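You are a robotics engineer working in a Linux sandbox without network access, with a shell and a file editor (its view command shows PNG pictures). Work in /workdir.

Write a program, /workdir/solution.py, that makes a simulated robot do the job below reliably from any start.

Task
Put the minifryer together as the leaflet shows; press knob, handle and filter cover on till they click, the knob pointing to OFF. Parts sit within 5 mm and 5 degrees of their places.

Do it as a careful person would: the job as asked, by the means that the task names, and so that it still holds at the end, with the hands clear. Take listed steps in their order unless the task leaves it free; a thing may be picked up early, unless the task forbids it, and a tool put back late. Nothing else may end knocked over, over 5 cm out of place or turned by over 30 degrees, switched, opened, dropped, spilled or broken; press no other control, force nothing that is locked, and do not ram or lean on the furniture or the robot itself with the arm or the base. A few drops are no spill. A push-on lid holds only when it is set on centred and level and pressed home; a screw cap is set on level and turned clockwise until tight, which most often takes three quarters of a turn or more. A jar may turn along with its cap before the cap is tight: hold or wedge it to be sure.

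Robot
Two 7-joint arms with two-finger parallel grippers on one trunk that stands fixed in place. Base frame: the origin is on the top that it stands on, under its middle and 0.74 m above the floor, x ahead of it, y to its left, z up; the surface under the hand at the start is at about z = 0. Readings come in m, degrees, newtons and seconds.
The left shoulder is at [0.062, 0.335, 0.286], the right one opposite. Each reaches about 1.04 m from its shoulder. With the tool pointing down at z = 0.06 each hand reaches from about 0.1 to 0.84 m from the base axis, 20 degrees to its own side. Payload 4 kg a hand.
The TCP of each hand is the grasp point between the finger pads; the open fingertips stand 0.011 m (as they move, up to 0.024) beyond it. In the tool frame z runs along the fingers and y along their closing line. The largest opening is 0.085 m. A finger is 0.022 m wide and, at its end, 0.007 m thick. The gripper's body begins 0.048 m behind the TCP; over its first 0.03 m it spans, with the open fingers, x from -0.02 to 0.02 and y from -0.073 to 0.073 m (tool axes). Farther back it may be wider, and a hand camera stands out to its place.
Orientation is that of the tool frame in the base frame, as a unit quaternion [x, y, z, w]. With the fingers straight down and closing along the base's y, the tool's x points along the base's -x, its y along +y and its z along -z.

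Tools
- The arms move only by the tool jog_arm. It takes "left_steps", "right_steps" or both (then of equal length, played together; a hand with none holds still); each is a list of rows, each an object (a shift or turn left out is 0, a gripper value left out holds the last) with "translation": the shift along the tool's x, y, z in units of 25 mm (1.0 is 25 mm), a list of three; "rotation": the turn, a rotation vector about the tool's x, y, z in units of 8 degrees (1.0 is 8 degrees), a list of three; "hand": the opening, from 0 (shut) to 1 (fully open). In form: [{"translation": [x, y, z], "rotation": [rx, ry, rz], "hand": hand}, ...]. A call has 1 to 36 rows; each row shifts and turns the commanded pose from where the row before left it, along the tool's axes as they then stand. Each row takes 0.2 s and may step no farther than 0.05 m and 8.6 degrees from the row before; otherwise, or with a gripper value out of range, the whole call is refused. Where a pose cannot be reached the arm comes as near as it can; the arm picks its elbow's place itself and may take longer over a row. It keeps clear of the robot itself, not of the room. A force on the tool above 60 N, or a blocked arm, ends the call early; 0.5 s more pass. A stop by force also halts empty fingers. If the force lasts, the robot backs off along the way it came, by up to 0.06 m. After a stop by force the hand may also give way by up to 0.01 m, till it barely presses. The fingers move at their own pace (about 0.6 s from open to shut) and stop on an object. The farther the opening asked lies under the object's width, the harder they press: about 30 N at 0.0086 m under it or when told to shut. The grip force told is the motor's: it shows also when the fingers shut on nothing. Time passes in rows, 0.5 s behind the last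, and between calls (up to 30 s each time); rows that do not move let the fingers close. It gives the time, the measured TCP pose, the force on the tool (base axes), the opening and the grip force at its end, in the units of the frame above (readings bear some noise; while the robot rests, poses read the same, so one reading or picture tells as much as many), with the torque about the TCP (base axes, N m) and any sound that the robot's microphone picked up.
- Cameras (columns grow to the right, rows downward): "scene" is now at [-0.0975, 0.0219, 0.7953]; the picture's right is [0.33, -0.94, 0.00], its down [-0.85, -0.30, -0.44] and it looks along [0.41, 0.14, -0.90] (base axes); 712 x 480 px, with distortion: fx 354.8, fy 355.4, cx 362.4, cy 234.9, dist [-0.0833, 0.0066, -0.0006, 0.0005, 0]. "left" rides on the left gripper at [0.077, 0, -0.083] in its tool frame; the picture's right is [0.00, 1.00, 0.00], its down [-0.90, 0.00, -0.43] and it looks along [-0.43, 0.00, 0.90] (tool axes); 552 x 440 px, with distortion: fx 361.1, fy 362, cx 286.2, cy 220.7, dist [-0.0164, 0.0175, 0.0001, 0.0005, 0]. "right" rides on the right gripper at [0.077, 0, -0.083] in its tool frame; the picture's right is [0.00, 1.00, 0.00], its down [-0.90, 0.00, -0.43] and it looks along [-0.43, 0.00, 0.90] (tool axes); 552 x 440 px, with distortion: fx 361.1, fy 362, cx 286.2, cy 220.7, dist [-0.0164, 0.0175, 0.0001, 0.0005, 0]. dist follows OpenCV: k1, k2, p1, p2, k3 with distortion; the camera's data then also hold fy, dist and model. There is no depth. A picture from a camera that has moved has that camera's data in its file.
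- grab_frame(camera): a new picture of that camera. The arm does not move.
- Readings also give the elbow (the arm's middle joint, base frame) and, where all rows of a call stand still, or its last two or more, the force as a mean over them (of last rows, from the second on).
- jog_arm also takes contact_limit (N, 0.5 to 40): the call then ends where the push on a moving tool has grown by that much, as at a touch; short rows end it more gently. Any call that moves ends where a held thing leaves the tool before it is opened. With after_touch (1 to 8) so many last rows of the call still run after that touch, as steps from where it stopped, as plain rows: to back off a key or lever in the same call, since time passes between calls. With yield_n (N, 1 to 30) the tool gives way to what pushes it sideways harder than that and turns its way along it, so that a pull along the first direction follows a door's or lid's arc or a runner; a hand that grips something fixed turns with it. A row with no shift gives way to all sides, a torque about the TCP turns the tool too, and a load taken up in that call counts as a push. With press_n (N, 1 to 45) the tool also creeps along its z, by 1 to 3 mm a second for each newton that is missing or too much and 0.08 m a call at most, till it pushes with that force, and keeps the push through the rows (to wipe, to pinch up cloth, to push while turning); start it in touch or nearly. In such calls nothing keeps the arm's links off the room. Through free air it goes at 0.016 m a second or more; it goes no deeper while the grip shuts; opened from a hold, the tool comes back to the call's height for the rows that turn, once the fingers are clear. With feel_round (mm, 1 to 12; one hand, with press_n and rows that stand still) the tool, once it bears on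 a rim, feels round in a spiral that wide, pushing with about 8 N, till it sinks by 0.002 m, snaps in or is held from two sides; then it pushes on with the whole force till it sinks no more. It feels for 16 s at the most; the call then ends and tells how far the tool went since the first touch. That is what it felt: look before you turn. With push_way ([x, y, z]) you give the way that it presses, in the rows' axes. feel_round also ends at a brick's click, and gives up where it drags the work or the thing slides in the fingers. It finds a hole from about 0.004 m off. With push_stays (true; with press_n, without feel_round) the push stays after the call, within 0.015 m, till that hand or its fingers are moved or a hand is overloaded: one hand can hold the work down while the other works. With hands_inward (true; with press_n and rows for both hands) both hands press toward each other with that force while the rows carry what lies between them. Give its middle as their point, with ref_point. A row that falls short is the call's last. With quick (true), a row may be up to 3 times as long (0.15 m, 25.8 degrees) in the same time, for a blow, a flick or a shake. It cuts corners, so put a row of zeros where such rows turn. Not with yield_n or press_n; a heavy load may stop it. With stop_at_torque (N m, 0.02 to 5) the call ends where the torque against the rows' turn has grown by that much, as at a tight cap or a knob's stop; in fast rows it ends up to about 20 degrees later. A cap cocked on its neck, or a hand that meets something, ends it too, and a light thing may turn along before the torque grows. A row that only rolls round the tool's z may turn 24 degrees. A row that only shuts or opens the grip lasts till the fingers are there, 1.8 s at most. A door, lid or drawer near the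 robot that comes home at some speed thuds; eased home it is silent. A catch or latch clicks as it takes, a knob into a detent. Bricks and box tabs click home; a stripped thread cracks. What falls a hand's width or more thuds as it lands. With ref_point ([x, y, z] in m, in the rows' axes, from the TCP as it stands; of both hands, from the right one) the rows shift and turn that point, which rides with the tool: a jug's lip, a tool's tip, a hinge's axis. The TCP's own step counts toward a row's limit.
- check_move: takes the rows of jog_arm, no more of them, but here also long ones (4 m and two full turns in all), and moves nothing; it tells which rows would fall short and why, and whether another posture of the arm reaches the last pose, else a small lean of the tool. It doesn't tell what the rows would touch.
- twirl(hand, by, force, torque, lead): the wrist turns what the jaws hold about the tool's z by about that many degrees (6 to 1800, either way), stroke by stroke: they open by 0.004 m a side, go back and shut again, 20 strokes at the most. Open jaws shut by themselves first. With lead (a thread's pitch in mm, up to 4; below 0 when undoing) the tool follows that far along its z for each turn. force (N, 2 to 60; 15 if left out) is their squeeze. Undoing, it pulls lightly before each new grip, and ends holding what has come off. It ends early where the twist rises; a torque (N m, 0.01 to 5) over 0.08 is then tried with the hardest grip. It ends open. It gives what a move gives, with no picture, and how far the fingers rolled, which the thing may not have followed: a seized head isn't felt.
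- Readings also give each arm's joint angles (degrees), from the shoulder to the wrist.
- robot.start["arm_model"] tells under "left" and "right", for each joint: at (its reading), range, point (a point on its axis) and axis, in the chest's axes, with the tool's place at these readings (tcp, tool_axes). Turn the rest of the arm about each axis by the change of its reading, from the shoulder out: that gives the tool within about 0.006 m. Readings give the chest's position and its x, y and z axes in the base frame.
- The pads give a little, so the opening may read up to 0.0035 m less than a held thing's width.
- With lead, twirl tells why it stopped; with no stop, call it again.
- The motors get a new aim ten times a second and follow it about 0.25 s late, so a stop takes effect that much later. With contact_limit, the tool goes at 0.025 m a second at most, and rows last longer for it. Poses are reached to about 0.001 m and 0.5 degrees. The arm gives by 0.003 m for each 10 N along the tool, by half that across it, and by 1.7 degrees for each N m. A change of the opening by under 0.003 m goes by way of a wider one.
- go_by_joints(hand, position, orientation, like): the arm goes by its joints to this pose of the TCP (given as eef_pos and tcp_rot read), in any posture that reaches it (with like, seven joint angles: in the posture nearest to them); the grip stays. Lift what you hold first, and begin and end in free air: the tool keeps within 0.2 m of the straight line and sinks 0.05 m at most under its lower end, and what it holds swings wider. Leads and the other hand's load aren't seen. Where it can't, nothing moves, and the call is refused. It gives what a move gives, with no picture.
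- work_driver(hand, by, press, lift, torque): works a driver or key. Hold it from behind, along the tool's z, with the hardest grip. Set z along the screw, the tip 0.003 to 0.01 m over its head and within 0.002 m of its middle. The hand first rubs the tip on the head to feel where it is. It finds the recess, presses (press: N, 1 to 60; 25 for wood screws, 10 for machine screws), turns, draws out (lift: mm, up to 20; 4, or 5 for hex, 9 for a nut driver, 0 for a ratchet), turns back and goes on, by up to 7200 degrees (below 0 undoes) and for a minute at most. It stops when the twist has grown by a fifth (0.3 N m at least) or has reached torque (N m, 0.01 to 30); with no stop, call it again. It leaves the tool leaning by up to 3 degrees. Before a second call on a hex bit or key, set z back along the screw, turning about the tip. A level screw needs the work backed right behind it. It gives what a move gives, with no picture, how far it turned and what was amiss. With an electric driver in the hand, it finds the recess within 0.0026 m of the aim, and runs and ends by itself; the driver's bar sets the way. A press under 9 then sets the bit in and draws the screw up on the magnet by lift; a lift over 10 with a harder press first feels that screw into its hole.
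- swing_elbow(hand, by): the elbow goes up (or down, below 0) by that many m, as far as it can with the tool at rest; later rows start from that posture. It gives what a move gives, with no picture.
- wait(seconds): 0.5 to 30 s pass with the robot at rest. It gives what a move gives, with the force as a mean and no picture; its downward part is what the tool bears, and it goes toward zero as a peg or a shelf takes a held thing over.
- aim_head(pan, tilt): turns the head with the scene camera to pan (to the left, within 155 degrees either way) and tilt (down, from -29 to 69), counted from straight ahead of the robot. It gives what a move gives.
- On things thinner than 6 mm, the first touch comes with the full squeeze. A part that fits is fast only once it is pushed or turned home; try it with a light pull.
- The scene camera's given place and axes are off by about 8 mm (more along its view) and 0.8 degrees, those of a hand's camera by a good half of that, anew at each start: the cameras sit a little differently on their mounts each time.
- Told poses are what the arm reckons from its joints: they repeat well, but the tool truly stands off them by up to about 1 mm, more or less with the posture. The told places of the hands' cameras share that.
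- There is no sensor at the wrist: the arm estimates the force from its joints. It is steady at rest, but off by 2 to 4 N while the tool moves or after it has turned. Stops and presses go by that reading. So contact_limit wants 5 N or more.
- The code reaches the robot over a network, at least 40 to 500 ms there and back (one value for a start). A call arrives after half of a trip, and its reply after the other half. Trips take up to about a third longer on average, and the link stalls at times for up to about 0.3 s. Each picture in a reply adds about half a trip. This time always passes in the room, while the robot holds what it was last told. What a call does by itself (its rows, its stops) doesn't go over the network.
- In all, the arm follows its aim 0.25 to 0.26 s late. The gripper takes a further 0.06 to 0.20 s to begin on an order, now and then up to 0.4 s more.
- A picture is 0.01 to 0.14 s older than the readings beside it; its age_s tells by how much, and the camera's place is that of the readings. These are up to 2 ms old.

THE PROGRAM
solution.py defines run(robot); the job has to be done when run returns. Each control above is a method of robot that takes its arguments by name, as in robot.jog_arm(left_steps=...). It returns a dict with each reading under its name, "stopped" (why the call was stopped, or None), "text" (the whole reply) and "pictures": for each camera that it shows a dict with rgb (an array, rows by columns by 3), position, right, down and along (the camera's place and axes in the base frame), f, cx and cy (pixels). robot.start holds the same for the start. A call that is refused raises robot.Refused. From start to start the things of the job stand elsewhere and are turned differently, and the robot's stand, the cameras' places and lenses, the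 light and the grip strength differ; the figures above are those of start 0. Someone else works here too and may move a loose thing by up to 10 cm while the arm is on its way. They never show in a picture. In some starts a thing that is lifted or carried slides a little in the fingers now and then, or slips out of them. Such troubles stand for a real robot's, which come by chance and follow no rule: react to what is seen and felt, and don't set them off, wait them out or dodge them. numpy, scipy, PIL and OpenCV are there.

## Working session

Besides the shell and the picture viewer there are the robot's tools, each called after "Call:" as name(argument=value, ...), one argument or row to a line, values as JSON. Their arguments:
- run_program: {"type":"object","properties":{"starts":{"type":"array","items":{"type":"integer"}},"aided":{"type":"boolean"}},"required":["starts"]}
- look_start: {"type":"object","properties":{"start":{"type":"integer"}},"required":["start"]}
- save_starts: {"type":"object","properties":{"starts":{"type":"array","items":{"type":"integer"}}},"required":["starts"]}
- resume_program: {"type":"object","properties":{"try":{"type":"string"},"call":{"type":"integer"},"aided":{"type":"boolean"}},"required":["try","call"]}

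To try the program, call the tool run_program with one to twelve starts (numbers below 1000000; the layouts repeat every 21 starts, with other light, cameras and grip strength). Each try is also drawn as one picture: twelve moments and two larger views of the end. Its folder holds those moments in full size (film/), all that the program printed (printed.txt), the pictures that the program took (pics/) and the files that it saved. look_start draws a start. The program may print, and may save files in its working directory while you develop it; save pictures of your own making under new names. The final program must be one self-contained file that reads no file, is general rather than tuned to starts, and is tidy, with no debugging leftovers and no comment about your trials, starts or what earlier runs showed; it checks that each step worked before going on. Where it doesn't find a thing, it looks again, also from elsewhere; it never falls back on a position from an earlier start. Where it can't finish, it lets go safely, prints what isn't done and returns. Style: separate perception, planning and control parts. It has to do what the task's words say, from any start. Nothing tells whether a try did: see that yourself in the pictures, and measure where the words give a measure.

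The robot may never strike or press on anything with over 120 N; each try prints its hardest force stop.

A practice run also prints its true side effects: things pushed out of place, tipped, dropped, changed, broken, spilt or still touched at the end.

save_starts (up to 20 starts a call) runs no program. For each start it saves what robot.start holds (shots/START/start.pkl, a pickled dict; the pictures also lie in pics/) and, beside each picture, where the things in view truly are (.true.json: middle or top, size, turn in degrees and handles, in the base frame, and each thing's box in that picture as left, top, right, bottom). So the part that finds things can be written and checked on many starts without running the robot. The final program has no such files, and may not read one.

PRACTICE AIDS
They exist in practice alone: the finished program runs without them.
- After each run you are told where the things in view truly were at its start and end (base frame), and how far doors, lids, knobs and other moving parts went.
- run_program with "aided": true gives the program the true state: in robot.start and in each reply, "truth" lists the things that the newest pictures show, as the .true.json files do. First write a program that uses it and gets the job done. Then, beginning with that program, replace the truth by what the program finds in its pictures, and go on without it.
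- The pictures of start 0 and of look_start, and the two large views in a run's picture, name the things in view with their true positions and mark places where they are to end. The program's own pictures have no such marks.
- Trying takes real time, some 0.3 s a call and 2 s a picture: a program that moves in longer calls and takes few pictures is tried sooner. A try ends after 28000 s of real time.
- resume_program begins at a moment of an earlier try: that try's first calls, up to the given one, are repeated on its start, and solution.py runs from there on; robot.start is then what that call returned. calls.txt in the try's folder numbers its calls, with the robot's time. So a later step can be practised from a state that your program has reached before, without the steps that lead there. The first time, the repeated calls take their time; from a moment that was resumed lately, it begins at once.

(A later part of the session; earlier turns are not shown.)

View /workdir/runs/036_start131/film.png

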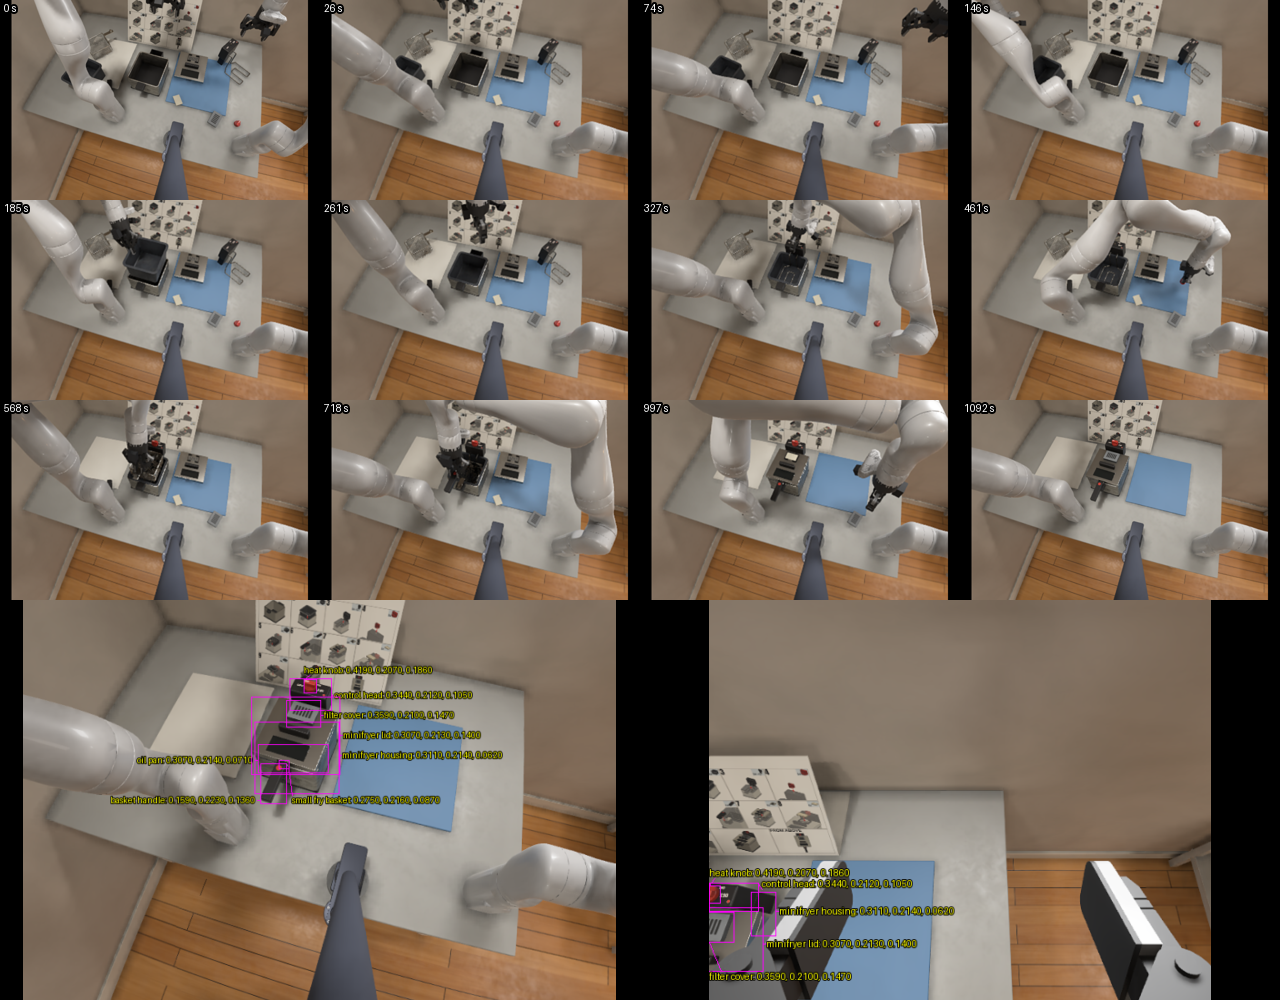

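Call:
run_program(
  starts=[133,134,135,136,137,138,139,140,141,142,143,144],
)

```text
start 133: the program ran to its end; ended at 837 s after 448 calls; force stops 0; side effects: none; picture: runs/037_start133/film.png
truly, at the start (base frame, m): minifryer housing middle [0.392, 0.118, 0.062], turned -95.0 degrees; oil pan middle [0.239, 0.54, 0.058], turned 109.0 degrees; control head middle [0.489, -0.317, 0.085], turned 12.0 degrees; small fry basket middle [0.447, 0.386, 0.06], turned -176.0 degrees; minifryer lid middle [0.435, -0.101, 0.034], turned -90.0 degrees; grease filter middle [0.29, -0.041, 0.013], turned 164.0 degrees; heat knob middle [0.355, -0.331, 0.019], turned 97.0 degrees; basket handle middle [0.202, 0.34, 0.017], turned 168.0 degrees; filter cover middle [0.159, 0.043, 0.007], turned 163.0 degrees; minifryer leaflet middle [0.65, 0.144, 0.133], turned -90.0 degrees; blue prep board middle [0.365, -0.171, 0.004], turned -90.0 degrees; white prep board middle [0.35, 0.41, 0.004], turned -86.0 degrees
truly, at the end (base frame, m): minifryer housing middle [0.392, 0.118, 0.062], turned -95.0 degrees; oil pan middle [0.387, 0.117, 0.071], turned 85.0 degrees; control head middle [0.425, 0.115, 0.105], turned -95.0 degrees; small fry basket middle [0.354, 0.121, 0.086], turned -96.0 degrees; minifryer lid middle [0.387, 0.116, 0.14], turned -94.0 degrees; heat knob middle [0.499, 0.108, 0.187], turned -96.0 degrees; basket handle middle [0.238, 0.132, 0.136], turned -95.0 degrees; filter cover middle [0.439, 0.112, 0.147], turned -94.0 degrees
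Trying again: the basket is not where it was
Trying again: the right arm was stopped: stopped in row 15 (right hand): the held thing left the tool; the commanded pose is now the measured one
Trying again: the left arm was stopped: stopped in row 10 (left hand): the held thing left the tool; the commanded pose is now the measured one

start 134: the program ran to its end; ended at 1008 s after 476 calls; force stops 0; side effects: none; picture: runs/037_start134/film.png
truly, at the start (base frame, m): minifryer housing middle [0.387, 0.25, 0.062], turned -86.0 degrees; oil pan middle [0.28, 0.578, 0.058], turned -92.0 degrees; control head middle [0.506, -0.207, 0.085], turned 89.0 degrees; small fry basket middle [0.443, 0.487, 0.06], turned 178.0 degrees; minifryer lid middle [0.435, -0.001, 0.034], turned -90.0 degrees; grease filter middle [0.297, 0.088, 0.013], turned -94.0 degrees; heat knob middle [0.389, -0.306, 0.011], turned 58.0 degrees; basket handle middle [0.257, 0.4, 0.017], turned -103.0 degrees; filter cover middle [0.289, -0.15, 0.015], turned -130.0 degrees; blue prep board middle [0.365, -0.071, 0.004], turned -90.0 degrees; minifryer leaflet middle [0.645, 0.234, 0.133], turned -90.0 degrees
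truly, at the end (base frame, m): minifryer housing middle [0.387, 0.249, 0.062], turned -86.0 degrees; oil pan middle [0.383, 0.248, 0.071], turned -86.0 degrees; control head middle [0.42, 0.251, 0.105], turned -86.0 degrees; small fry basket middle [0.351, 0.244, 0.087], turned -86.0 degrees; minifryer lid middle [0.382, 0.247, 0.14], turned -86.0 degrees; heat knob middle [0.495, 0.257, 0.187], turned -86.0 degrees; basket handle middle [0.235, 0.237, 0.136], turned -86.0 degrees; filter cover middle [0.434, 0.251, 0.147], turned -86.0 degrees
Trying again: the left arm was stopped: stopped in row 11 (left hand): the held thing left the tool; the commanded pose is now the measured one
Trying again: the right arm was stopped: stopped in row 18 (right hand): the held thing left the tool; the commanded pose is now the measured one
Trying again: the fingers met something on their way to the handle
Trying again: the left arm was stopped: stopped in row 13 (left hand): the held thing left the tool; the commanded pose is now the measured one

start 135: the program ran to its end; ended at 687 s after 392 calls; force stops 0; side effects: none; picture: runs/037_start135/film.png
truly, at the start (base frame, m): minifryer housing middle [0.385, 0.242, 0.062], turned -87.0 degrees; oil pan middle [0.224, 0.658, 0.058], turned -47.0 degrees; control head middle [0.429, -0.219, 0.085], turned 55.0 degrees; small fry basket middle [0.442, 0.498, 0.06], turned -177.0 degrees; minifryer lid middle [0.403, 0.008, 0.034], turned -88.0 degrees; grease filter middle [0.232, 0.087, 0.013], turned 48.0 degrees; heat knob middle [0.183, -0.173, 0.019], turned -93.0 degrees; basket handle middle [0.209, 0.35, 0.015], turned -2.0 degrees; filter cover middle [0.138, -0.088, 0.011],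 turned -79.0 degrees; minifryer leaflet middle [0.643, 0.266, 0.133], turned -90.0 degrees; blue prep board middle [0.336, -0.064, 0.004], turned -88.0 degrees
truly, at the end (base frame, m): minifryer housing middle [0.385, 0.242, 0.062], turned -87.0 degrees; oil pan middle [0.381, 0.241, 0.071], turned -87.0 degrees; control head middle [0.419, 0.243, 0.106], turned -87.0 degrees; small fry basket middle [0.348, 0.238, 0.087], turned -87.0 degrees; minifryer lid middle [0.38, 0.241, 0.14], turned -87.0 degrees; heat knob middle [0.495, 0.247, 0.186], turned -87.0 degrees; basket handle middle [0.232, 0.232, 0.136], turned -87.0 degrees; filter cover middle [0.432, 0.244, 0.147], turned 93.0 degrees

start 136: the program ran to its end; ended at 850 s after 422 calls; force stops 0; side effects: none; picture: runs/037_start136/film.png
truly, at the start (base frame, m): minifryer housing middle [0.385, -0.164, 0.062], turned -96.0 degrees; oil pan middle [0.27, 0.191, 0.058], turned -89.0 degrees; control head middle [0.407, -0.569, 0.085], turned 86.0 degrees; small fry basket middle [0.469, 0.195, 0.06], turned 159.0 degrees; minifryer lid middle [0.435, -0.401, 0.034], turned -90.0 degrees; grease filter middle [0.186, -0.259, 0.005], turned -177.0 degrees; heat knob middle [0.117, -0.667, 0.011], turned 107.0 degrees; basket handle middle [0.384, 0.008, 0.017], turned 33.0 degrees; filter cover middle [0.222, -0.409, 0.015], turned 138.0 degrees; blue prep board middle [0.365, -0.471, 0.004], turned -90.0 degrees; minifryer leaflet middle [0.645, -0.166, 0.133], turned -90.0 degrees; white prep board middle [0.341, 0.138, 0.004], turned -89.0 degrees
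truly, at the end (base frame, m): minifryer housing middle [0.385, -0.164, 0.062], turned -97.0 degrees; oil pan middle [0.381, -0.163, 0.071], turned -97.0 degrees; control head middle [0.418, -0.168, 0.105], turned -97.0 degrees; small fry basket middle [0.348, -0.159, 0.086], turned -97.0 degrees; minifryer lid middle [0.38, -0.161, 0.141], turned -97.0 degrees; grease filter middle [0.431, -0.168, 0.145], turned -96.0 degrees; heat knob middle [0.492, -0.176, 0.187], turned -98.0 degrees; basket handle middle [0.233, -0.145, 0.136], turned -97.0 degrees; filter cover middle [0.431, -0.167, 0.147], turned -97.0 degrees

start 137: the program ran to its end; ended at 820 s after 446 calls; force stops 0; side effects: none; picture: runs/037_start137/film.png
truly, at the start (base frame, m): minifryer housing middle [0.393, -0.156, 0.062], turned -84.0 degrees; oil pan middle [0.192, 0.116, 0.058], turned 132.0 degrees; control head middle [0.461, -0.62, 0.085], turned 2.0 degrees; small fry basket middle [0.451, 0.1, 0.06], turned 180.0 degrees; minifryer lid middle [0.435, -0.401, 0.034], turned -90.0 degrees; grease filter middle [0.037, -0.496, 0.005], turned -26.0 degrees; heat knob middle [0.198, -0.253, 0.011], turned 132.0 degrees; basket handle middle [0.128, -0.131, 0.009], turned -81.0 degrees; filter cover middle [0.191, -0.372, 0.014], turned -175.0 degrees; blue prep board middle [0.365, -0.471, 0.004], turned -90.0 degrees; minifryer leaflet middle [0.645, -0.166, 0.133], turned -90.0 degrees; white prep board middle [0.356, 0.132, 0.004], turned -90.0 degrees
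truly, at the end (base frame, m): minifryer housing middle [0.393, -0.156, 0.062], turned -84.0 degrees; oil pan middle [0.389, -0.156, 0.071], turned 96.0 degrees; control head middle [0.428, -0.152, 0.106], turned -84.0 degrees; small fry basket middle [0.356, -0.16, 0.087], turned -84.0 degrees; minifryer lid middle [0.389, -0.154, 0.14], turned -84.0 degrees; heat knob middle [0.504, -0.144, 0.186], turned -84.0 degrees; basket handle middle [0.24, -0.172, 0.136], turned -84.0 degrees; filter cover middle [0.44, -0.149, 0.147], turned -84.0 degrees
Trying again: the right arm was stopped: stopped in row 18 (right hand): the held thing left the tool; the commanded pose is now the measured one

start 138: the program ran to its end; ended at 910 s after 429 calls; force stops 0; side effects: none; picture: runs/037_start138/film.png
truly, at the start (base frame, m): minifryer housing middle [0.377, 0.185, 0.062], turned -95.0 degrees; oil pan middle [0.208, 0.595, 0.058], turned 103.0 degrees; control head middle [0.5, -0.348, 0.082], turned -26.0 degrees; small fry basket middle [0.453, 0.473, 0.06], turned -179.0 degrees; minifryer lid middle [0.435, -0.051, 0.034], turned -90.0 degrees; grease filter middle [0.181, -0.059, 0.01], turned -30.0 degrees; heat knob middle [0.266, -0.325, 0.011], turned 107.0 degrees; basket handle middle [0.243, 0.414, 0.017], turned 54.0 degrees; filter cover middle [0.203, -0.172, 0.015], turned 89.0 degrees; blue prep board middle [0.365, -0.121, 0.004], turned -90.0 degrees; minifryer leaflet middle [0.645, 0.184, 0.133], turned -90.0 degrees
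truly, at the end (base frame, m): minifryer housing middle [0.377, 0.185, 0.062], turned -95.0 degrees; oil pan middle [0.371, 0.186, 0.071], turned 85.0 degrees; control head middle [0.411, 0.183, 0.106], turned -95.0 degrees; small fry basket middle [0.339, 0.19, 0.087], turned -95.0 degrees; minifryer lid middle [0.37, 0.187, 0.141], turned -95.0 degrees; heat knob middle [0.487, 0.176, 0.186], turned -96.0 degrees; basket handle middle [0.223, 0.2, 0.136], turned -95.0 degrees; filter cover middle [0.422, 0.183, 0.147], turned 85.0 degrees

start 139: the program ran to its end; ended at 848 s after 464 calls; force stops 0; side effects: none; picture: runs/037_start139/film.png
truly, at the start (base frame, m): minifryer housing middle [0.352, 0.245, 0.062], turned -77.0 degrees; oil pan middle [0.178, 0.637, 0.057], turned -53.0 degrees; control head middle [0.562, -0.231, 0.083], turned 92.0 degrees; small fry basket middle [0.46, 0.493, 0.06], turned 180.0 degrees; minifryer lid middle [0.363, 0.022, 0.034], turned 4.0 degrees; grease filter middle [0.106, 0.211, 0.005], turned 104.0 degrees; heat knob middle [0.213, -0.173, 0.019], turned 51.0 degrees; basket handle middle [0.308, 0.403, 0.017], turned 106.0 degrees; filter cover middle [0.173, -0.046, 0.012], turned 19.0 degrees; minifryer leaflet middle [0.645, 0.234, 0.133], turned -90.0 degrees; blue prep board middle [0.365, -0.071, 0.004], turned -90.0 degrees
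truly, at the end (base frame, m): minifryer housing middle [0.352, 0.245, 0.062], turned -77.0 degrees; oil pan middle [0.35, 0.243, 0.071], turned -77.0 degrees; control head middle [0.386, 0.252, 0.106], turned -77.0 degrees; small fry basket middle [0.317, 0.236, 0.087], turned -77.0 degrees; minifryer lid middle [0.35, 0.243, 0.14], turned -77.0 degrees; heat knob middle [0.46, 0.269, 0.186], turned -77.0 degrees; basket handle middle [0.204, 0.21, 0.136], turned -77.0 degrees; filter cover middle [0.401, 0.255, 0.147], turned 103.0 degrees

start 140: the program ran to its end; ended at 766 s after 416 calls; force stops 0; side effects: none; picture: runs/037_start140/film.png
truly, at the start (base frame, m): minifryer housing middle [0.358, 0.221, 0.062], turned -91.0 degrees; oil pan middle [0.256, 0.626, 0.058], turned -110.0 degrees; control head middle [0.495, -0.266, 0.083], turned 72.0 degrees; small fry basket middle [0.441, 0.496, 0.06], turned 177.0 degrees; minifryer lid middle [0.419, -0.01, 0.034], turned -89.0 degrees; grease filter middle [0.162, -0.202, 0.009], turned 104.0 degrees; heat knob middle [0.264, -0.054, 0.019], turned -179.0 degrees; basket handle middle [0.291, 0.405, 0.017], turned -126.0 degrees; filter cover middle [0.146, 0.173, 0.007], turned 26.0 degrees; blue prep board middle [0.351, -0.082, 0.004], turned -89.0 degrees; minifryer leaflet middle [0.65, 0.263, 0.133], turned -91.0 degrees; white prep board middle [0.348, 0.533, 0.004], turned -93.0 degrees
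truly, at the end (base frame, m): minifryer housing middle [0.358, 0.221, 0.062], turned -91.0 degrees; oil pan middle [0.355, 0.22, 0.071], turned -91.0 degrees; control head middle [0.391, 0.22, 0.105], turned -91.0 degrees; small fry basket middle [0.322, 0.22, 0.086], turned -92.0 degrees; minifryer lid middle [0.354, 0.22, 0.14], turned -91.0 degrees; heat knob middle [0.466, 0.218, 0.187], turned -91.0 degrees; basket handle middle [0.206, 0.224, 0.136], turned -92.0 degrees; filter cover middle [0.406, 0.219, 0.147], turned -91.0 degrees

start 141: the program ran to its end; ended at 835 s after 427 calls; force stops 0; side effects: none; picture: runs/037_start141/film.png
truly, at the start (base frame, m): minifryer housing middle [0.319, 0.224, 0.062], turned 75.0 degrees; oil pan middle [0.274, 0.579, 0.058], turned -93.0 degrees; control head middle [0.348, -0.263, 0.085], turned 3.0 degrees; small fry basket middle [0.434, 0.483, 0.06], turned 177.0 degrees; minifryer lid middle [0.519, -0.097, 0.031], turned -90.0 degrees; grease filter middle [0.482, 0.053, 0.013], turned 130.0 degrees; heat knob middle [0.131, -0.254, 0.011], turned 26.0 degrees; basket handle middle [0.259, 0.415, 0.017], turned -110.0 degrees; filter cover middle [0.242, -0.095, 0.015], turned 145.0 degrees; blue prep board middle [0.365, -0.071, 0.004], turned -90.0 degrees; minifryer leaflet middle [0.645, 0.234, 0.133], turned -90.0 degrees
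truly, at the end (base frame, m): minifryer housing middle [0.319, 0.224, 0.062], turned 75.0 degrees; oil pan middle [0.324, 0.222, 0.071], turned -105.0 degrees; control head middle [0.285, 0.233, 0.106], turned 75.0 degrees; small fry basket middle [0.357, 0.215, 0.087], turned 75.0 degrees; minifryer lid middle [0.323, 0.223, 0.14], turned 75.0 degrees; heat knob middle [0.212, 0.253, 0.186], turned 76.0 degrees; basket handle middle [0.469, 0.184, 0.136], turned 75.0 degrees; filter cover middle [0.273, 0.237, 0.147], turned 75.0 degrees

start 142: the program ran to its end; ended at 846 s after 435 calls; force stops 0; side effects: none; picture: runs/037_start142/film.png
truly, at the start (base frame, m): minifryer housing middle [0.383, 0.24, 0.062], turned -85.0 degrees; oil pan middle [0.189, 0.62, 0.058], turned -69.0 degrees; control head middle [0.534, -0.312, 0.082], turned -5.0 degrees; small fry basket middle [0.429, 0.508, 0.06], turned 178.0 degrees; minifryer lid middle [0.277, -0.01, 0.034], turned -177.0 degrees; grease filter middle [0.246, -0.139, 0.013], turned -2.0 degrees; heat knob middle [0.416, -0.18, 0.019], turned 44.0 degrees; basket handle middle [0.133, 0.187, 0.009], turned 145.0 degrees; filter cover middle [0.298, -0.329, 0.007], turned 158.0 degrees; blue prep board middle [0.365, -0.071, 0.004], turned -90.0 degrees; minifryer leaflet middle [0.648, 0.229, 0.133], turned -91.0 degrees
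truly, at the end (base frame, m): minifryer housing middle [0.384, 0.239, 0.062], turned -85.0 degrees; oil pan middle [0.38, 0.238, 0.071], turned -85.0 degrees; control head middle [0.417, 0.242, 0.105], turned -85.0 degrees; small fry basket middle [0.346, 0.235, 0.087], turned -86.0 degrees; minifryer lid middle [0.378, 0.238, 0.14], turned -85.0 degrees; heat knob middle [0.492, 0.248, 0.186], turned -85.0 degrees; basket handle middle [0.23, 0.226, 0.136], turned -86.0 degrees; filter cover middle [0.43, 0.242, 0.147], turned 95.0 degrees
Trying again: the control head is not where it was

start 143: the program ran to its end; ended at 974 s after 505 calls; force stops 0; side effects: none; picture: runs/037_start143/film.png
truly, at the start (base frame, m): minifryer housing middle [0.35, 0.234, 0.062], turned -90.0 degrees; oil pan middle [0.222, 0.558, 0.058], turned 167.0 degrees; control head middle [0.385, -0.258, 0.084], turned -75.0 degrees; small fry basket middle [0.407, 0.49, 0.06], turned 180.0 degrees; minifryer lid middle [0.376, -0.004, 0.034], turned -89.0 degrees; grease filter middle [0.147, 0.16, 0.005], turned -122.0 degrees; heat knob middle [0.138, 0.029, 0.019], turned 118.0 degrees; basket handle middle [0.253, 0.389, 0.017], turned 168.0 degrees; filter cover middle [0.218, 0.02, 0.015], turned -19.0 degrees; minifryer leaflet middle [0.597, 0.226, 0.133], turned -90.0 degrees; blue prep board middle [0.308, -0.075, 0.004], turned -89.0 degrees; white prep board middle [0.312, 0.522, 0.004], turned -90.0 degrees
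truly, at the end (base frame, m): minifryer housing middle [0.35, 0.235, 0.062], turned -90.0 degrees; oil pan middle [0.346, 0.236, 0.071], turned -90.0 degrees; control head middle [0.384, 0.235, 0.106], turned -90.0 degrees; small fry basket middle [0.312, 0.234, 0.087], turned -90.0 degrees; minifryer lid middle [0.346, 0.237, 0.14], turned -90.0 degrees; heat knob middle [0.461, 0.236, 0.186], turned -91.0 degrees; basket handle middle [0.196, 0.235, 0.136], turned -90.0 degrees; filter cover middle [0.398, 0.236, 0.147], turned 90.0 degrees
Trying again: the lid is not where it was

start 144: the program ran to its end; ended at 2023 s after 951 calls; force stops 0; side effects: none; picture: runs/037_start144/film.png
truly, at the start (base frame, m): minifryer housing middle [0.4, 0.207, 0.062], turned -91.0 degrees; oil pan middle [0.194, 0.624, 0.058], turned -172.0 degrees; control head middle [0.548, -0.221, 0.085], turned 95.0 degrees; small fry basket middle [0.438, 0.499, 0.06], turned -176.0 degrees; minifryer lid middle [0.421, -0.015, 0.034], turned -88.0 degrees; grease filter middle [0.32, -0.223, 0.013], turned -133.0 degrees; heat knob middle [0.21, 0.161, 0.011], turned -83.0 degrees; basket handle middle [0.155, 0.234, 0.009], turned 120.0 degrees; filter cover middle [0.184, -0.213, 0.014], turned -112.0 degrees; blue prep board middle [0.354, -0.087, 0.004], turned -88.0 degrees; minifryer leaflet middle [0.645, 0.234, 0.133], turned -90.0 degrees
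truly, at the end (base frame, m): minifryer housing middle [0.399, 0.206, 0.062], turned -91.0 degrees; oil pan middle [0.394, 0.207, 0.071], turned 90.0 degrees; control head middle [0.556, -0.233, 0.083], turned 93.0 degrees; small fry basket middle [0.418, 0.527, 0.06], turned -176.0 degrees; minifryer lid middle [0.421, -0.015, 0.034], turned -88.0 degrees; grease filter middle [0.32, -0.223, 0.013], turned -133.0 degrees; heat knob middle [0.21, 0.161, 0.011], turned -83.0 degrees; basket handle middle [0.155, 0.234, 0.009], turned 120.0 degrees; filter cover middle [0.184, -0.213, 0.014], turned -112.0 degrees
Trying again: the pan would not go home
Trying again: the pan would not go home
Trying again: the control head would not go home
Trying again: the control head would not go home
Trying again: the control head would not go home
Trying again: the control head would not go home
Trying again: the control head would not go home
Trying again: the fryer is not where it was
Trying again: the fryer is not where it was
Trying again: the fryer is not where it was
Trying again: the fryer is not where it was
Trying again: the control head would not go home
Trying again: the control head would not go home
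Trying again: the control head would not go home
Giving up: the control head could not be fitted
Not done: the control head is not in its place
Not done: the knob is not in its place
Not done: the basket is not in its place
Not done: the handle is not in its place
Not done: the lid is not in its place
Not done: the filter is not in its place
Not done: the filter cover is not in its place
```

View /workdir/runs/037_start144/film.png

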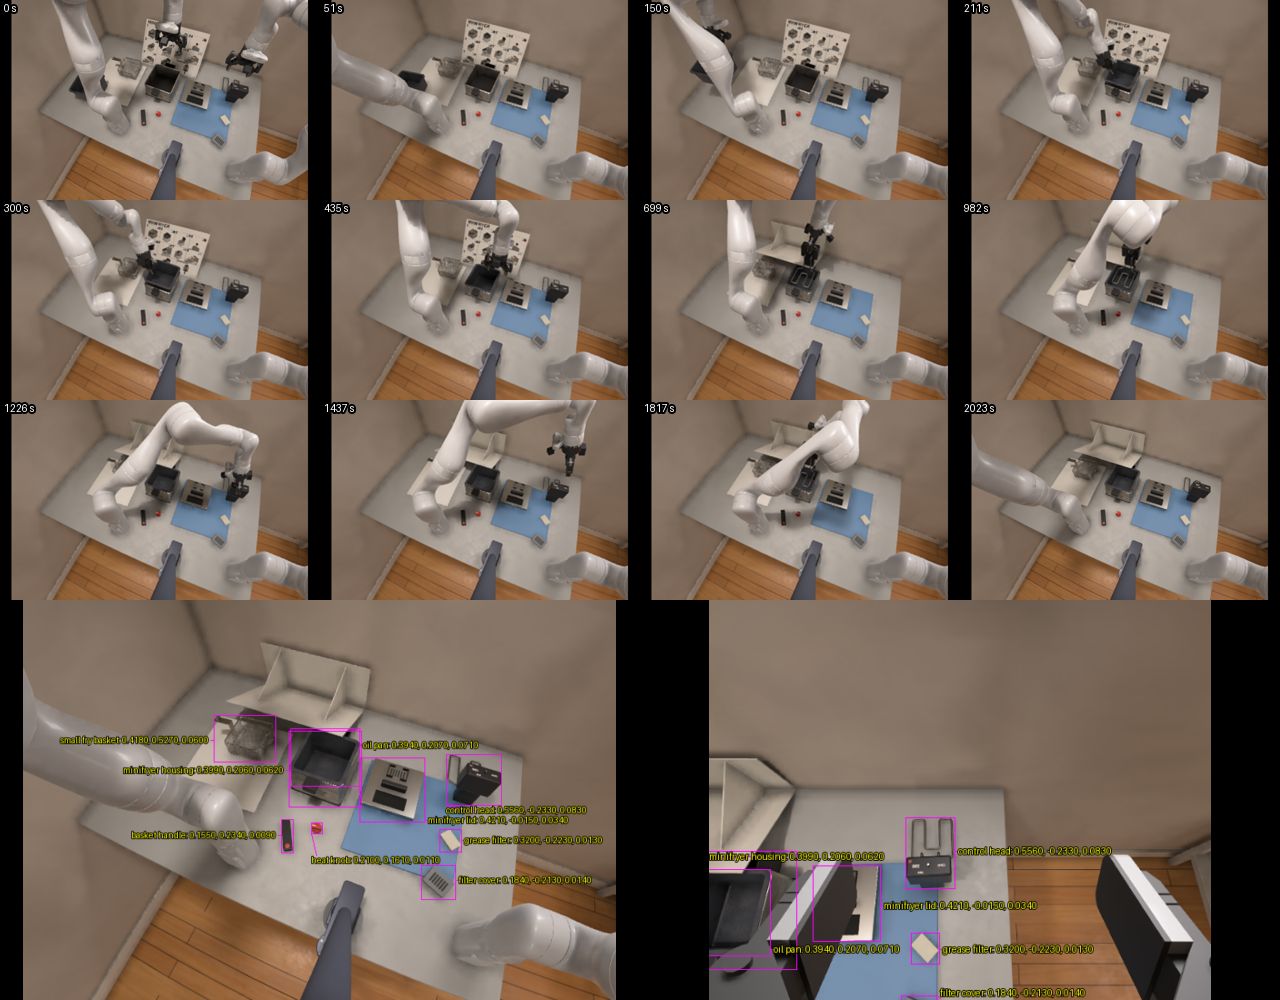

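```bash
cd /workdir; ls runs/037_start144/pics | head -50; cat dev/mkstate.py; cat dev/st.py; cat dev/lib.py; cat dev/show.py
```

```text
000_left.json
000_left.png
000_right.json
000_right.png
000_scene.json
000_scene.png
006_left.json
006_left.png
009_left.json
009_left.png
013_left.json
013_left.png
017_left.json
017_left.png
021_left.json
021_left.png
027_right.json
027_right.png
030_right.json
030_right.png
034_right.json
034_right.png
038_right.json
038_right.png
042_right.json
042_right.png
048_left.json
048_left.png
053_left.json
053_left.png
057_left.json
057_left.png
062_left.json
062_left.png
065_left.json
065_left.png
069_left.json
069_left.png
072_left.json
072_left.png
082_left.json
082_left.png
085_left.json
085_left.png
088_left.json
088_left.png
098_left.json
098_left.png
101_left.json
101_left.png
# python mkstate.py rundir nparts lostpart pic...  -> state from a plain run's pictures
from t_plan import *
import json
run,k,lost=sys.argv[1],int(sys.argv[2]),P[sys.argv[3]]
def view(f):
    d=json.load(open(f[:-4]+'.json')); d['rgb']=cv2.imread(f)[:,:,::-1]
    return View(d,f.split('_')[-1][:-4],FULL_OPENING)
fs=[f for f in sorted(glob.glob(f'/workdir/runs/{run}/pics/*.png')) if int(f.split('/')[-1][:3])>0]
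print([f.split('/')[-1] for f in fs[:12]])
arms=arms_of(42+int(run.split('start')[1])%21); S=Scene({h:a.shoulder for h,a in arms.items()})
S.survey([view(f) for f in fs[:10]])
for p in STEPS[:k]: S.places[p]=S.seat(p); S.fryer.append(p)
V=[view(glob.glob(f'/workdir/runs/{run}/pics/{n}_*.png')[0]) for n in sys.argv[4:]]
for v in V: v.correct(nudge(S.mounts[v.hand]))
S.places.pop(lost); F=S.find_fallen(lost,V); print([(round(f.score,2),round(f.cover,1)) for f in F[:4]]); S.accept(lost,F[0],V)
print(apply(S.places[lost],lost.shape.bounds.mean(axis=0)),tilt_of(S.places[lost]),yaw_of(S.places[lost]),len(S.boards))
pickle.dump(dict(places={p.name:T for p,T in S.places.items()},mounts=S.mounts,fryer=[p.name for p in S.fryer],boards=[(s.boxes,f) for s,f in S.boards],bounds=S.bounds,side=V[-1].hand),open('/workdir/dev/resume.state','wb'))
from t_plan import *
import json
def pic(run,n):
    f=glob.glob(f'/workdir/runs/{run}/pics/{n:03d}_*.png')[0]
    d=json.load(open(f[:-4]+'.json')); d['rgb']=cv2.imread(f)[:,:,::-1]
    v=View(d,f.split('_')[-1][:-4],FULL_OPENING); v.name=str(n); return v
def state(start,path='/workdir/dev/resume.state'):
    arms=arms_of(42+start%21); S=Scene({h:a.shoulder for h,a in arms.items()}); d=pickle.load(open(path,'rb')); Q={p.name:p for p in PLAINEST_FIRST}
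    S.places={Q[k]:T for k,T in d['places'].items()}; S.mounts=d['mounts']; S.fryer=[Q[k] for k in d['fryer']]; S.bounds=d['bounds']
    S.boards=[(board_shape(round(b[0,1,0]*2e3)),f) for b,f in d['boards']]; return arms,S
import glob,pickle,sys,os,re,time
def source(maxn='99'):
    return ''.join(open(f).read() for f in sorted(glob.glob('/workdir/src/*.py')) if os.path.basename(f)[:2]<=maxn)
for _f in sorted(glob.glob('/workdir/src/*.py')): exec(compile(open(_f).read(),_f,'exec'))
np.set_printoptions(suppress=True,linewidth=200)
def loadv(pat):
    out={}
    for f in sorted(glob.glob(pat)):
        d=pickle.load(open(f,'rb')); v=View(d,d['hand'] if d['hand']!='scene' else None,d['width'] or 0); v.name=f.split('/')[-1][:-4]; v.d={k:x for k,x in d.items() if k!='rgb'}; out[v.name]=v
    return out
def draw(view,traces,scale=2,crop=True,gam=0.7,size=None,label=''):
    im=(255*(view.rgb[:,:,::-1]/255)**gam).astype('u1')
    px=np.concatenate([t.pixels for t in traces]) if traces else np.zeros((0,2))
    lo=np.array([0,0]);hi=np.array(im.shape[1::-1])
    if crop and len(px): lo=np.maximum(px.min(0)-15,0).astype(int);hi=np.minimum(px.max(0)+15,hi).astype(int)
    if size: scale=size/max(hi-lo)
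    im=cv2.resize(im[lo[1]:hi[1],lo[0]:hi[0]],None,fx=scale,fy=scale,interpolation=cv2.INTER_CUBIC)
    for t in traces:
        if not len(t.index): continue
        o,w=match(*t.search(3),np.zeros(len(t.index)),0.8)
        for p,k in zip(t.pixels,w):
            cv2.circle(im,tuple(np.round(((p-lo+.5)*scale-.5)*8).astype(int).tolist()),8,(0,255,0) if k>.5 else (255,0,255),-1,cv2.LINE_AA,3)
    if view.hand: im=im[::-1,::-1].copy()
    cv2.putText(im,label or getattr(view,'name',''),(2,11),0,.4,(0,255,255))
    return im
def sheet(f,ims,cols):
    rr=[]
    for k in range(0,len(ims),cols):
        r=ims[k:k+cols];H=max(i.shape[0] for i in r); rr.append(np.hstack([cv2.copyMakeBorder(i,0,H-i.shape[0],0,2,0) for i in r]))
    W=max(i.shape[1] for i in rr); cv2.imwrite(f,np.vstack([cv2.copyMakeBorder(i,0,2,0,W-i.shape[1],0) for i in rr]))
def ortho(view,T,ax,c,u,v,s=3,gam=0.6,g=10):
    U,W=np.meshgrid(np.arange(u[0],u[1],1/s),np.arange(v[1],v[0],-1/s))
    P=np.zeros(U.shape+(3,)); a,b=[i for i in range(3) if i!=ax]; P[...,a]=U;P[...,b]=W;P[...,ax]=c
    im=cv2.remap((255*(view.rgb[:,:,::-1]/255)**gam).astype('u1'),view.project(apply(T,P*MM))[0].astype('f4'),None,cv2.INTER_CUBIC)
    ov=im.copy()
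    for k in range(-300,300,g):
        cv2.line(ov,(int((k-u[0])*s),0),(int((k-u[0])*s),9999),(0,255,0),1); cv2.line(ov,(0,int((v[1]-k)*s)),(9999,int((v[1]-k)*s)),(0,255,0),1)
    im=cv2.addWeighted(im,.75,ov,.25,0)
    for k in range(-300,300,2*g):
        cv2.putText(im,str(k),(int((k-u[0])*s)+1,10),0,.35,(0,0,255)); cv2.putText(im,str(k),(0,int((v[1]-k)*s)-1),0,.35,(0,0,255))
    return im
def zoom(view,p,half,s,gam=.7):
    c=view.project(np.array(p))[0]; M=np.array([[-s,0,s*(c[0]+half)],[0,-s,s*(c[1]+half)]])
    return cv2.warpAffine((255*(view.rgb[:,:,::-1]/255)**gam).astype('u1'),M,(int(2*half*s),)*2,flags=cv2.INTER_CUBIC)
PARTS={p.name:p for p in PLAINEST_FIRST}
NAMES={'minifryer housing':(HOUSING,-4.5,62),'oil pan':(PAN,0,50),'control head':(HEAD,76.5,77),'small fry basket':(BASKET,28.5,52),'minifryer lid':(LID,0,26),'grease filter':(FILTER,0,4.5),'heat knob':(KNOB,0,11),'basket handle':(HANDLE,36.5,9),'filter cover':(COVER,0,6.5)}
def truth_of(v):
    out={}
    for t in v.d.get('truth') or []:
        if t['name'] in NAMES: p,y,z=NAMES[t['name']]; out[p]=shift(*t['centre'])@turn(Z,t['yaw'])@shift(0,y*MM,-z*MM)
    return out
def state(run,n):
    "scene after picture n was processed"
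    d=pickle.load(open(glob.glob('/workdir/runs/%s/v/%03d.state'%(run,n))[0],'rb'))
    S=Scene({'left':np.array([.062,.335,.286]),'right':np.array([.062,-.335,.286])})
    S.places={PARTS[k]:T for k,T in d['places'].items()}; S.mounts=d['mounts']; S.fryer=[PARTS[k] for k in d['fryer']]; S.bounds=d['bounds']
    S.boards=[(board_shape(round(b[0,1,0]*2e3)),f) for b,f in d['boards']]; S.d=d
    return S
def pic(run,n,S=None):
    v=list(loadv('/workdir/runs/%s/v/%03d.pkl'%(run,n)).values())[0]
    S=S or state(run,max(n,10))
    if v.hand: v.correct(nudge(S.mounts[v.hand]))
    return v
# show.py run cols scale n1 n2 ... : pictures with the state after each drawn in
from lib import *
run,cols,scale=sys.argv[1],int(sys.argv[2]),float(sys.argv[3]); ims=[]
for a in sys.argv[4:]:
    n=int(a.rstrip('r')); S=state(run,max(n,10)); v=pic(run,n,S)
    tr=[] if a.endswith('r') else [Trace(v,p.shape,T,S.others(p)) for p,T in S.places.items()]
    ims.append(draw(v,tr,scale,crop=False))
sheet('/tmp/s.png',ims,cols)
```

```bash
cd /workdir; awk '$2<720' runs/037_start144/calls.txt | sed -n '44,400p' | grep -v " wait" | awk '{printf "%s:%d:%s ", $1,$2,substr($4,1,2)}'; echo; cat dev/mont.py; ls runs/037_start144/film
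```

```text
44:143:gr 45:144:jo 46:149:jo 48:150:gr 49:155:jo 51:156:gr 52:158:jo 54:159:gr 55:161:jo 57:162:gr 58:163:jo 59:167:jo 60:169:jo 61:171:jo 62:174:jo 63:177:jo 65:178:gr 66:180:jo 68:181:gr 69:183:jo 71:184:gr 72:185:jo 73:189:jo 74:191:jo 75:193:jo 76:196:jo 77:199:jo 79:200:gr 80:202:jo 82:203:gr 83:204:jo 85:206:gr 86:207:jo 87:211:jo 88:213:jo 89:215:jo 90:217:jo 91:221:jo 92:221:jo 93:226:jo 94:228:jo 95:231:jo 96:233:jo 97:235:jo 98:236:jo 99:237:jo 100:240:go 102:241:gr 103:244:go 105:246:gr 106:256:go 108:257:gr 109:258:jo 110:260:jo 111:261:jo 113:262:gr 114:266:jo 116:268:gr 117:269:jo 118:274:jo 120:275:gr 121:281:jo 123:282:gr 124:284:jo 126:285:gr 127:286:jo 129:288:gr 130:289:jo 131:293:jo 132:295:jo 133:297:jo 134:299:jo 135:302:jo 137:304:gr 138:305:jo 140:306:gr 141:308:jo 143:309:gr 144:310:jo 145:315:jo 146:317:jo 147:318:jo 148:321:jo 149:324:jo 151:325:gr 152:327:jo 154:328:gr 155:330:jo 157:331:gr 158:332:jo 159:336:jo 160:338:jo 161:340:jo 162:343:jo 163:346:jo 164:346:jo 165:352:jo 166:354:jo 167:357:jo 168:359:jo 169:360:jo 170:362:jo 171:363:jo 172:365:go 174:367:gr 175:370:go 177:371:gr 178:386:go 180:387:gr 181:388:jo 182:390:jo 183:391:jo 185:392:gr 186:397:jo 188:398:gr 189:400:jo 190:404:jo 192:405:gr 193:412:jo 195:413:gr 196:415:jo 198:416:gr 199:417:jo 201:418:gr 202:420:jo 203:424:jo 204:426:jo 205:429:jo 206:431:jo 207:432:jo 208:433:jo 209:435:jo 211:436:gr 212:437:jo 213:440:go 215:441:gr 216:445:go 218:446:gr 219:451:go 220:452:jo 221:454:jo 222:459:jo 223:460:jo 224:461:jo 225:463:jo 226:464:jo 227:466:jo 228:467:jo 229:468:jo 231:469:gr 232:470:jo 233:472:go 235:473:gr 236:477:go 238:478:gr 239:484:go 241:485:gr 242:486:jo 243:488:jo 244:489:jo 246:490:gr 247:494:jo 249:496:gr 250:497:jo 251:501:jo 253:502:gr 254:509:jo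 256:510:gr 257:512:jo 259:514:gr 260:515:jo 262:517:gr 263:518:jo 265:519:gr 266:521:jo 267:522:jo 268:523:jo 270:524:gr 271:526:jo 273:527:gr 274:529:jo 276:530:gr 277:531:jo 278:533:jo 279:550:jo 280:551:jo 281:552:jo 283:553:gr 284:554:jo 286:555:gr 287:557:jo 289:558:gr 290:560:jo 292:561:gr 293:563:jo 294:564:jo 295:581:jo 296:582:jo 297:583:jo 298:584:jo 299:591:jo 300:593:jo 301:596:jo 302:597:jo 303:598:jo 304:600:jo 305:601:jo 306:607:go 308:608:gr 309:622:go 311:623:gr 312:635:go 314:636:gr 315:638:jo 316:639:jo 317:641:jo 319:642:gr 320:647:jo 322:648:gr 323:650:jo 324:653:jo 326:654:gr 327:661:jo 329:662:gr 330:664:jo 332:665:gr 333:667:jo 335:668:gr 336:669:jo 337:670:jo 338:672:jo 340:673:gr 341:674:jo 343:675:gr 344:677:jo 346:678:gr 347:680:jo 348:681:jo 349:698:jo 350:699:jo 351:700:jo 353:701:gr 354:703:jo 356:704:gr 357:705:jo 359:707:gr 360:708:jo 361:709:jo 
import sys,cv2,numpy as np
# mont.py out cols scale rot files...
out,cols,scale,rot=sys.argv[1],int(sys.argv[2]),float(sys.argv[3]),int(sys.argv[4])
ims=[]
for f in sys.argv[5:]:
    i=cv2.imread(f)
    if rot: i=i[::-1,::-1].copy()
    i=cv2.resize(i,None,fx=scale,fy=scale,interpolation=cv2.INTER_CUBIC if scale>1 else cv2.INTER_AREA)
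    cv2.putText(i,f.split('/')[-1][:-4],(3,13),0,0.45,(0,255,255),1)
    ims.append(i)
H=max(i.shape[0] for i in ims);W=max(i.shape[1] for i in ims)
ims=[cv2.copyMakeBorder(i,0,H-i.shape[0],0,W-i.shape[1],0) for i in ims]
while len(ims)%cols: ims.append(ims[0]*0)
cv2.imwrite(out,np.vstack([np.hstack(ims[i:i+cols]) for i in range(0,len(ims),cols)]))
00_0s.png
01_51s.png
02_150s.png
03_211s.png
04_300s.png
05_435s.png
06_699s.png
07_982s.png
08_1226s.png
09_1437s.png
10_1817s.png
11_2023s.png
```

```bash
cd /workdir/runs/037_start144/pics; ls *.png | head -90 | tr '\n' ' '; python /workdir/dev/mont.py /tmp/s.png 6 0.45 1 $(ls *.png | sed -n '14,43p')
```

```text
000_left.png 000_right.png 000_scene.png 006_left.png 009_left.png 013_left.png 017_left.png 021_left.png 027_right.png 030_right.png 034_right.png 038_right.png 042_right.png 048_left.png 053_left.png 057_left.png 062_left.png 065_left.png 069_left.png 072_left.png 082_left.png 085_left.png 088_left.png 098_left.png 101_left.png 104_left.png 124_left.png 127_left.png 131_left.png 136_left.png 139_left.png 144_left.png 147_left.png 151_left.png 154_left.png 163_left.png 166_left.png 169_left.png 178_left.png 181_left.png 184_left.png 203_left.png 206_left.png 210_left.png 215_left.png 218_left.png 222_left.png 226_left.png 229_left.png 232_left.png 243_left.png 247_left.png 250_left.png 264_left.png 268_left.png 271_left.png 275_left.png 280_left.png 283_left.png 287_left.png 291_left.png 294_left.png 297_left.png 300_left.png 305_left.png 308_left.png 311_left.png 319_left.png 322_left.png 325_left.png 328_left.png 345_left.png 349_left.png 352_left.png 357_left.png 360_left.png 364_left.png 368_left.png 371_left.png 374_left.png 379_left.png 382_left.png 385_left.png 393_left.png 396_left.png 399_left.png 415_left.png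 418_left.png 423_right.png 428_right.png 
```

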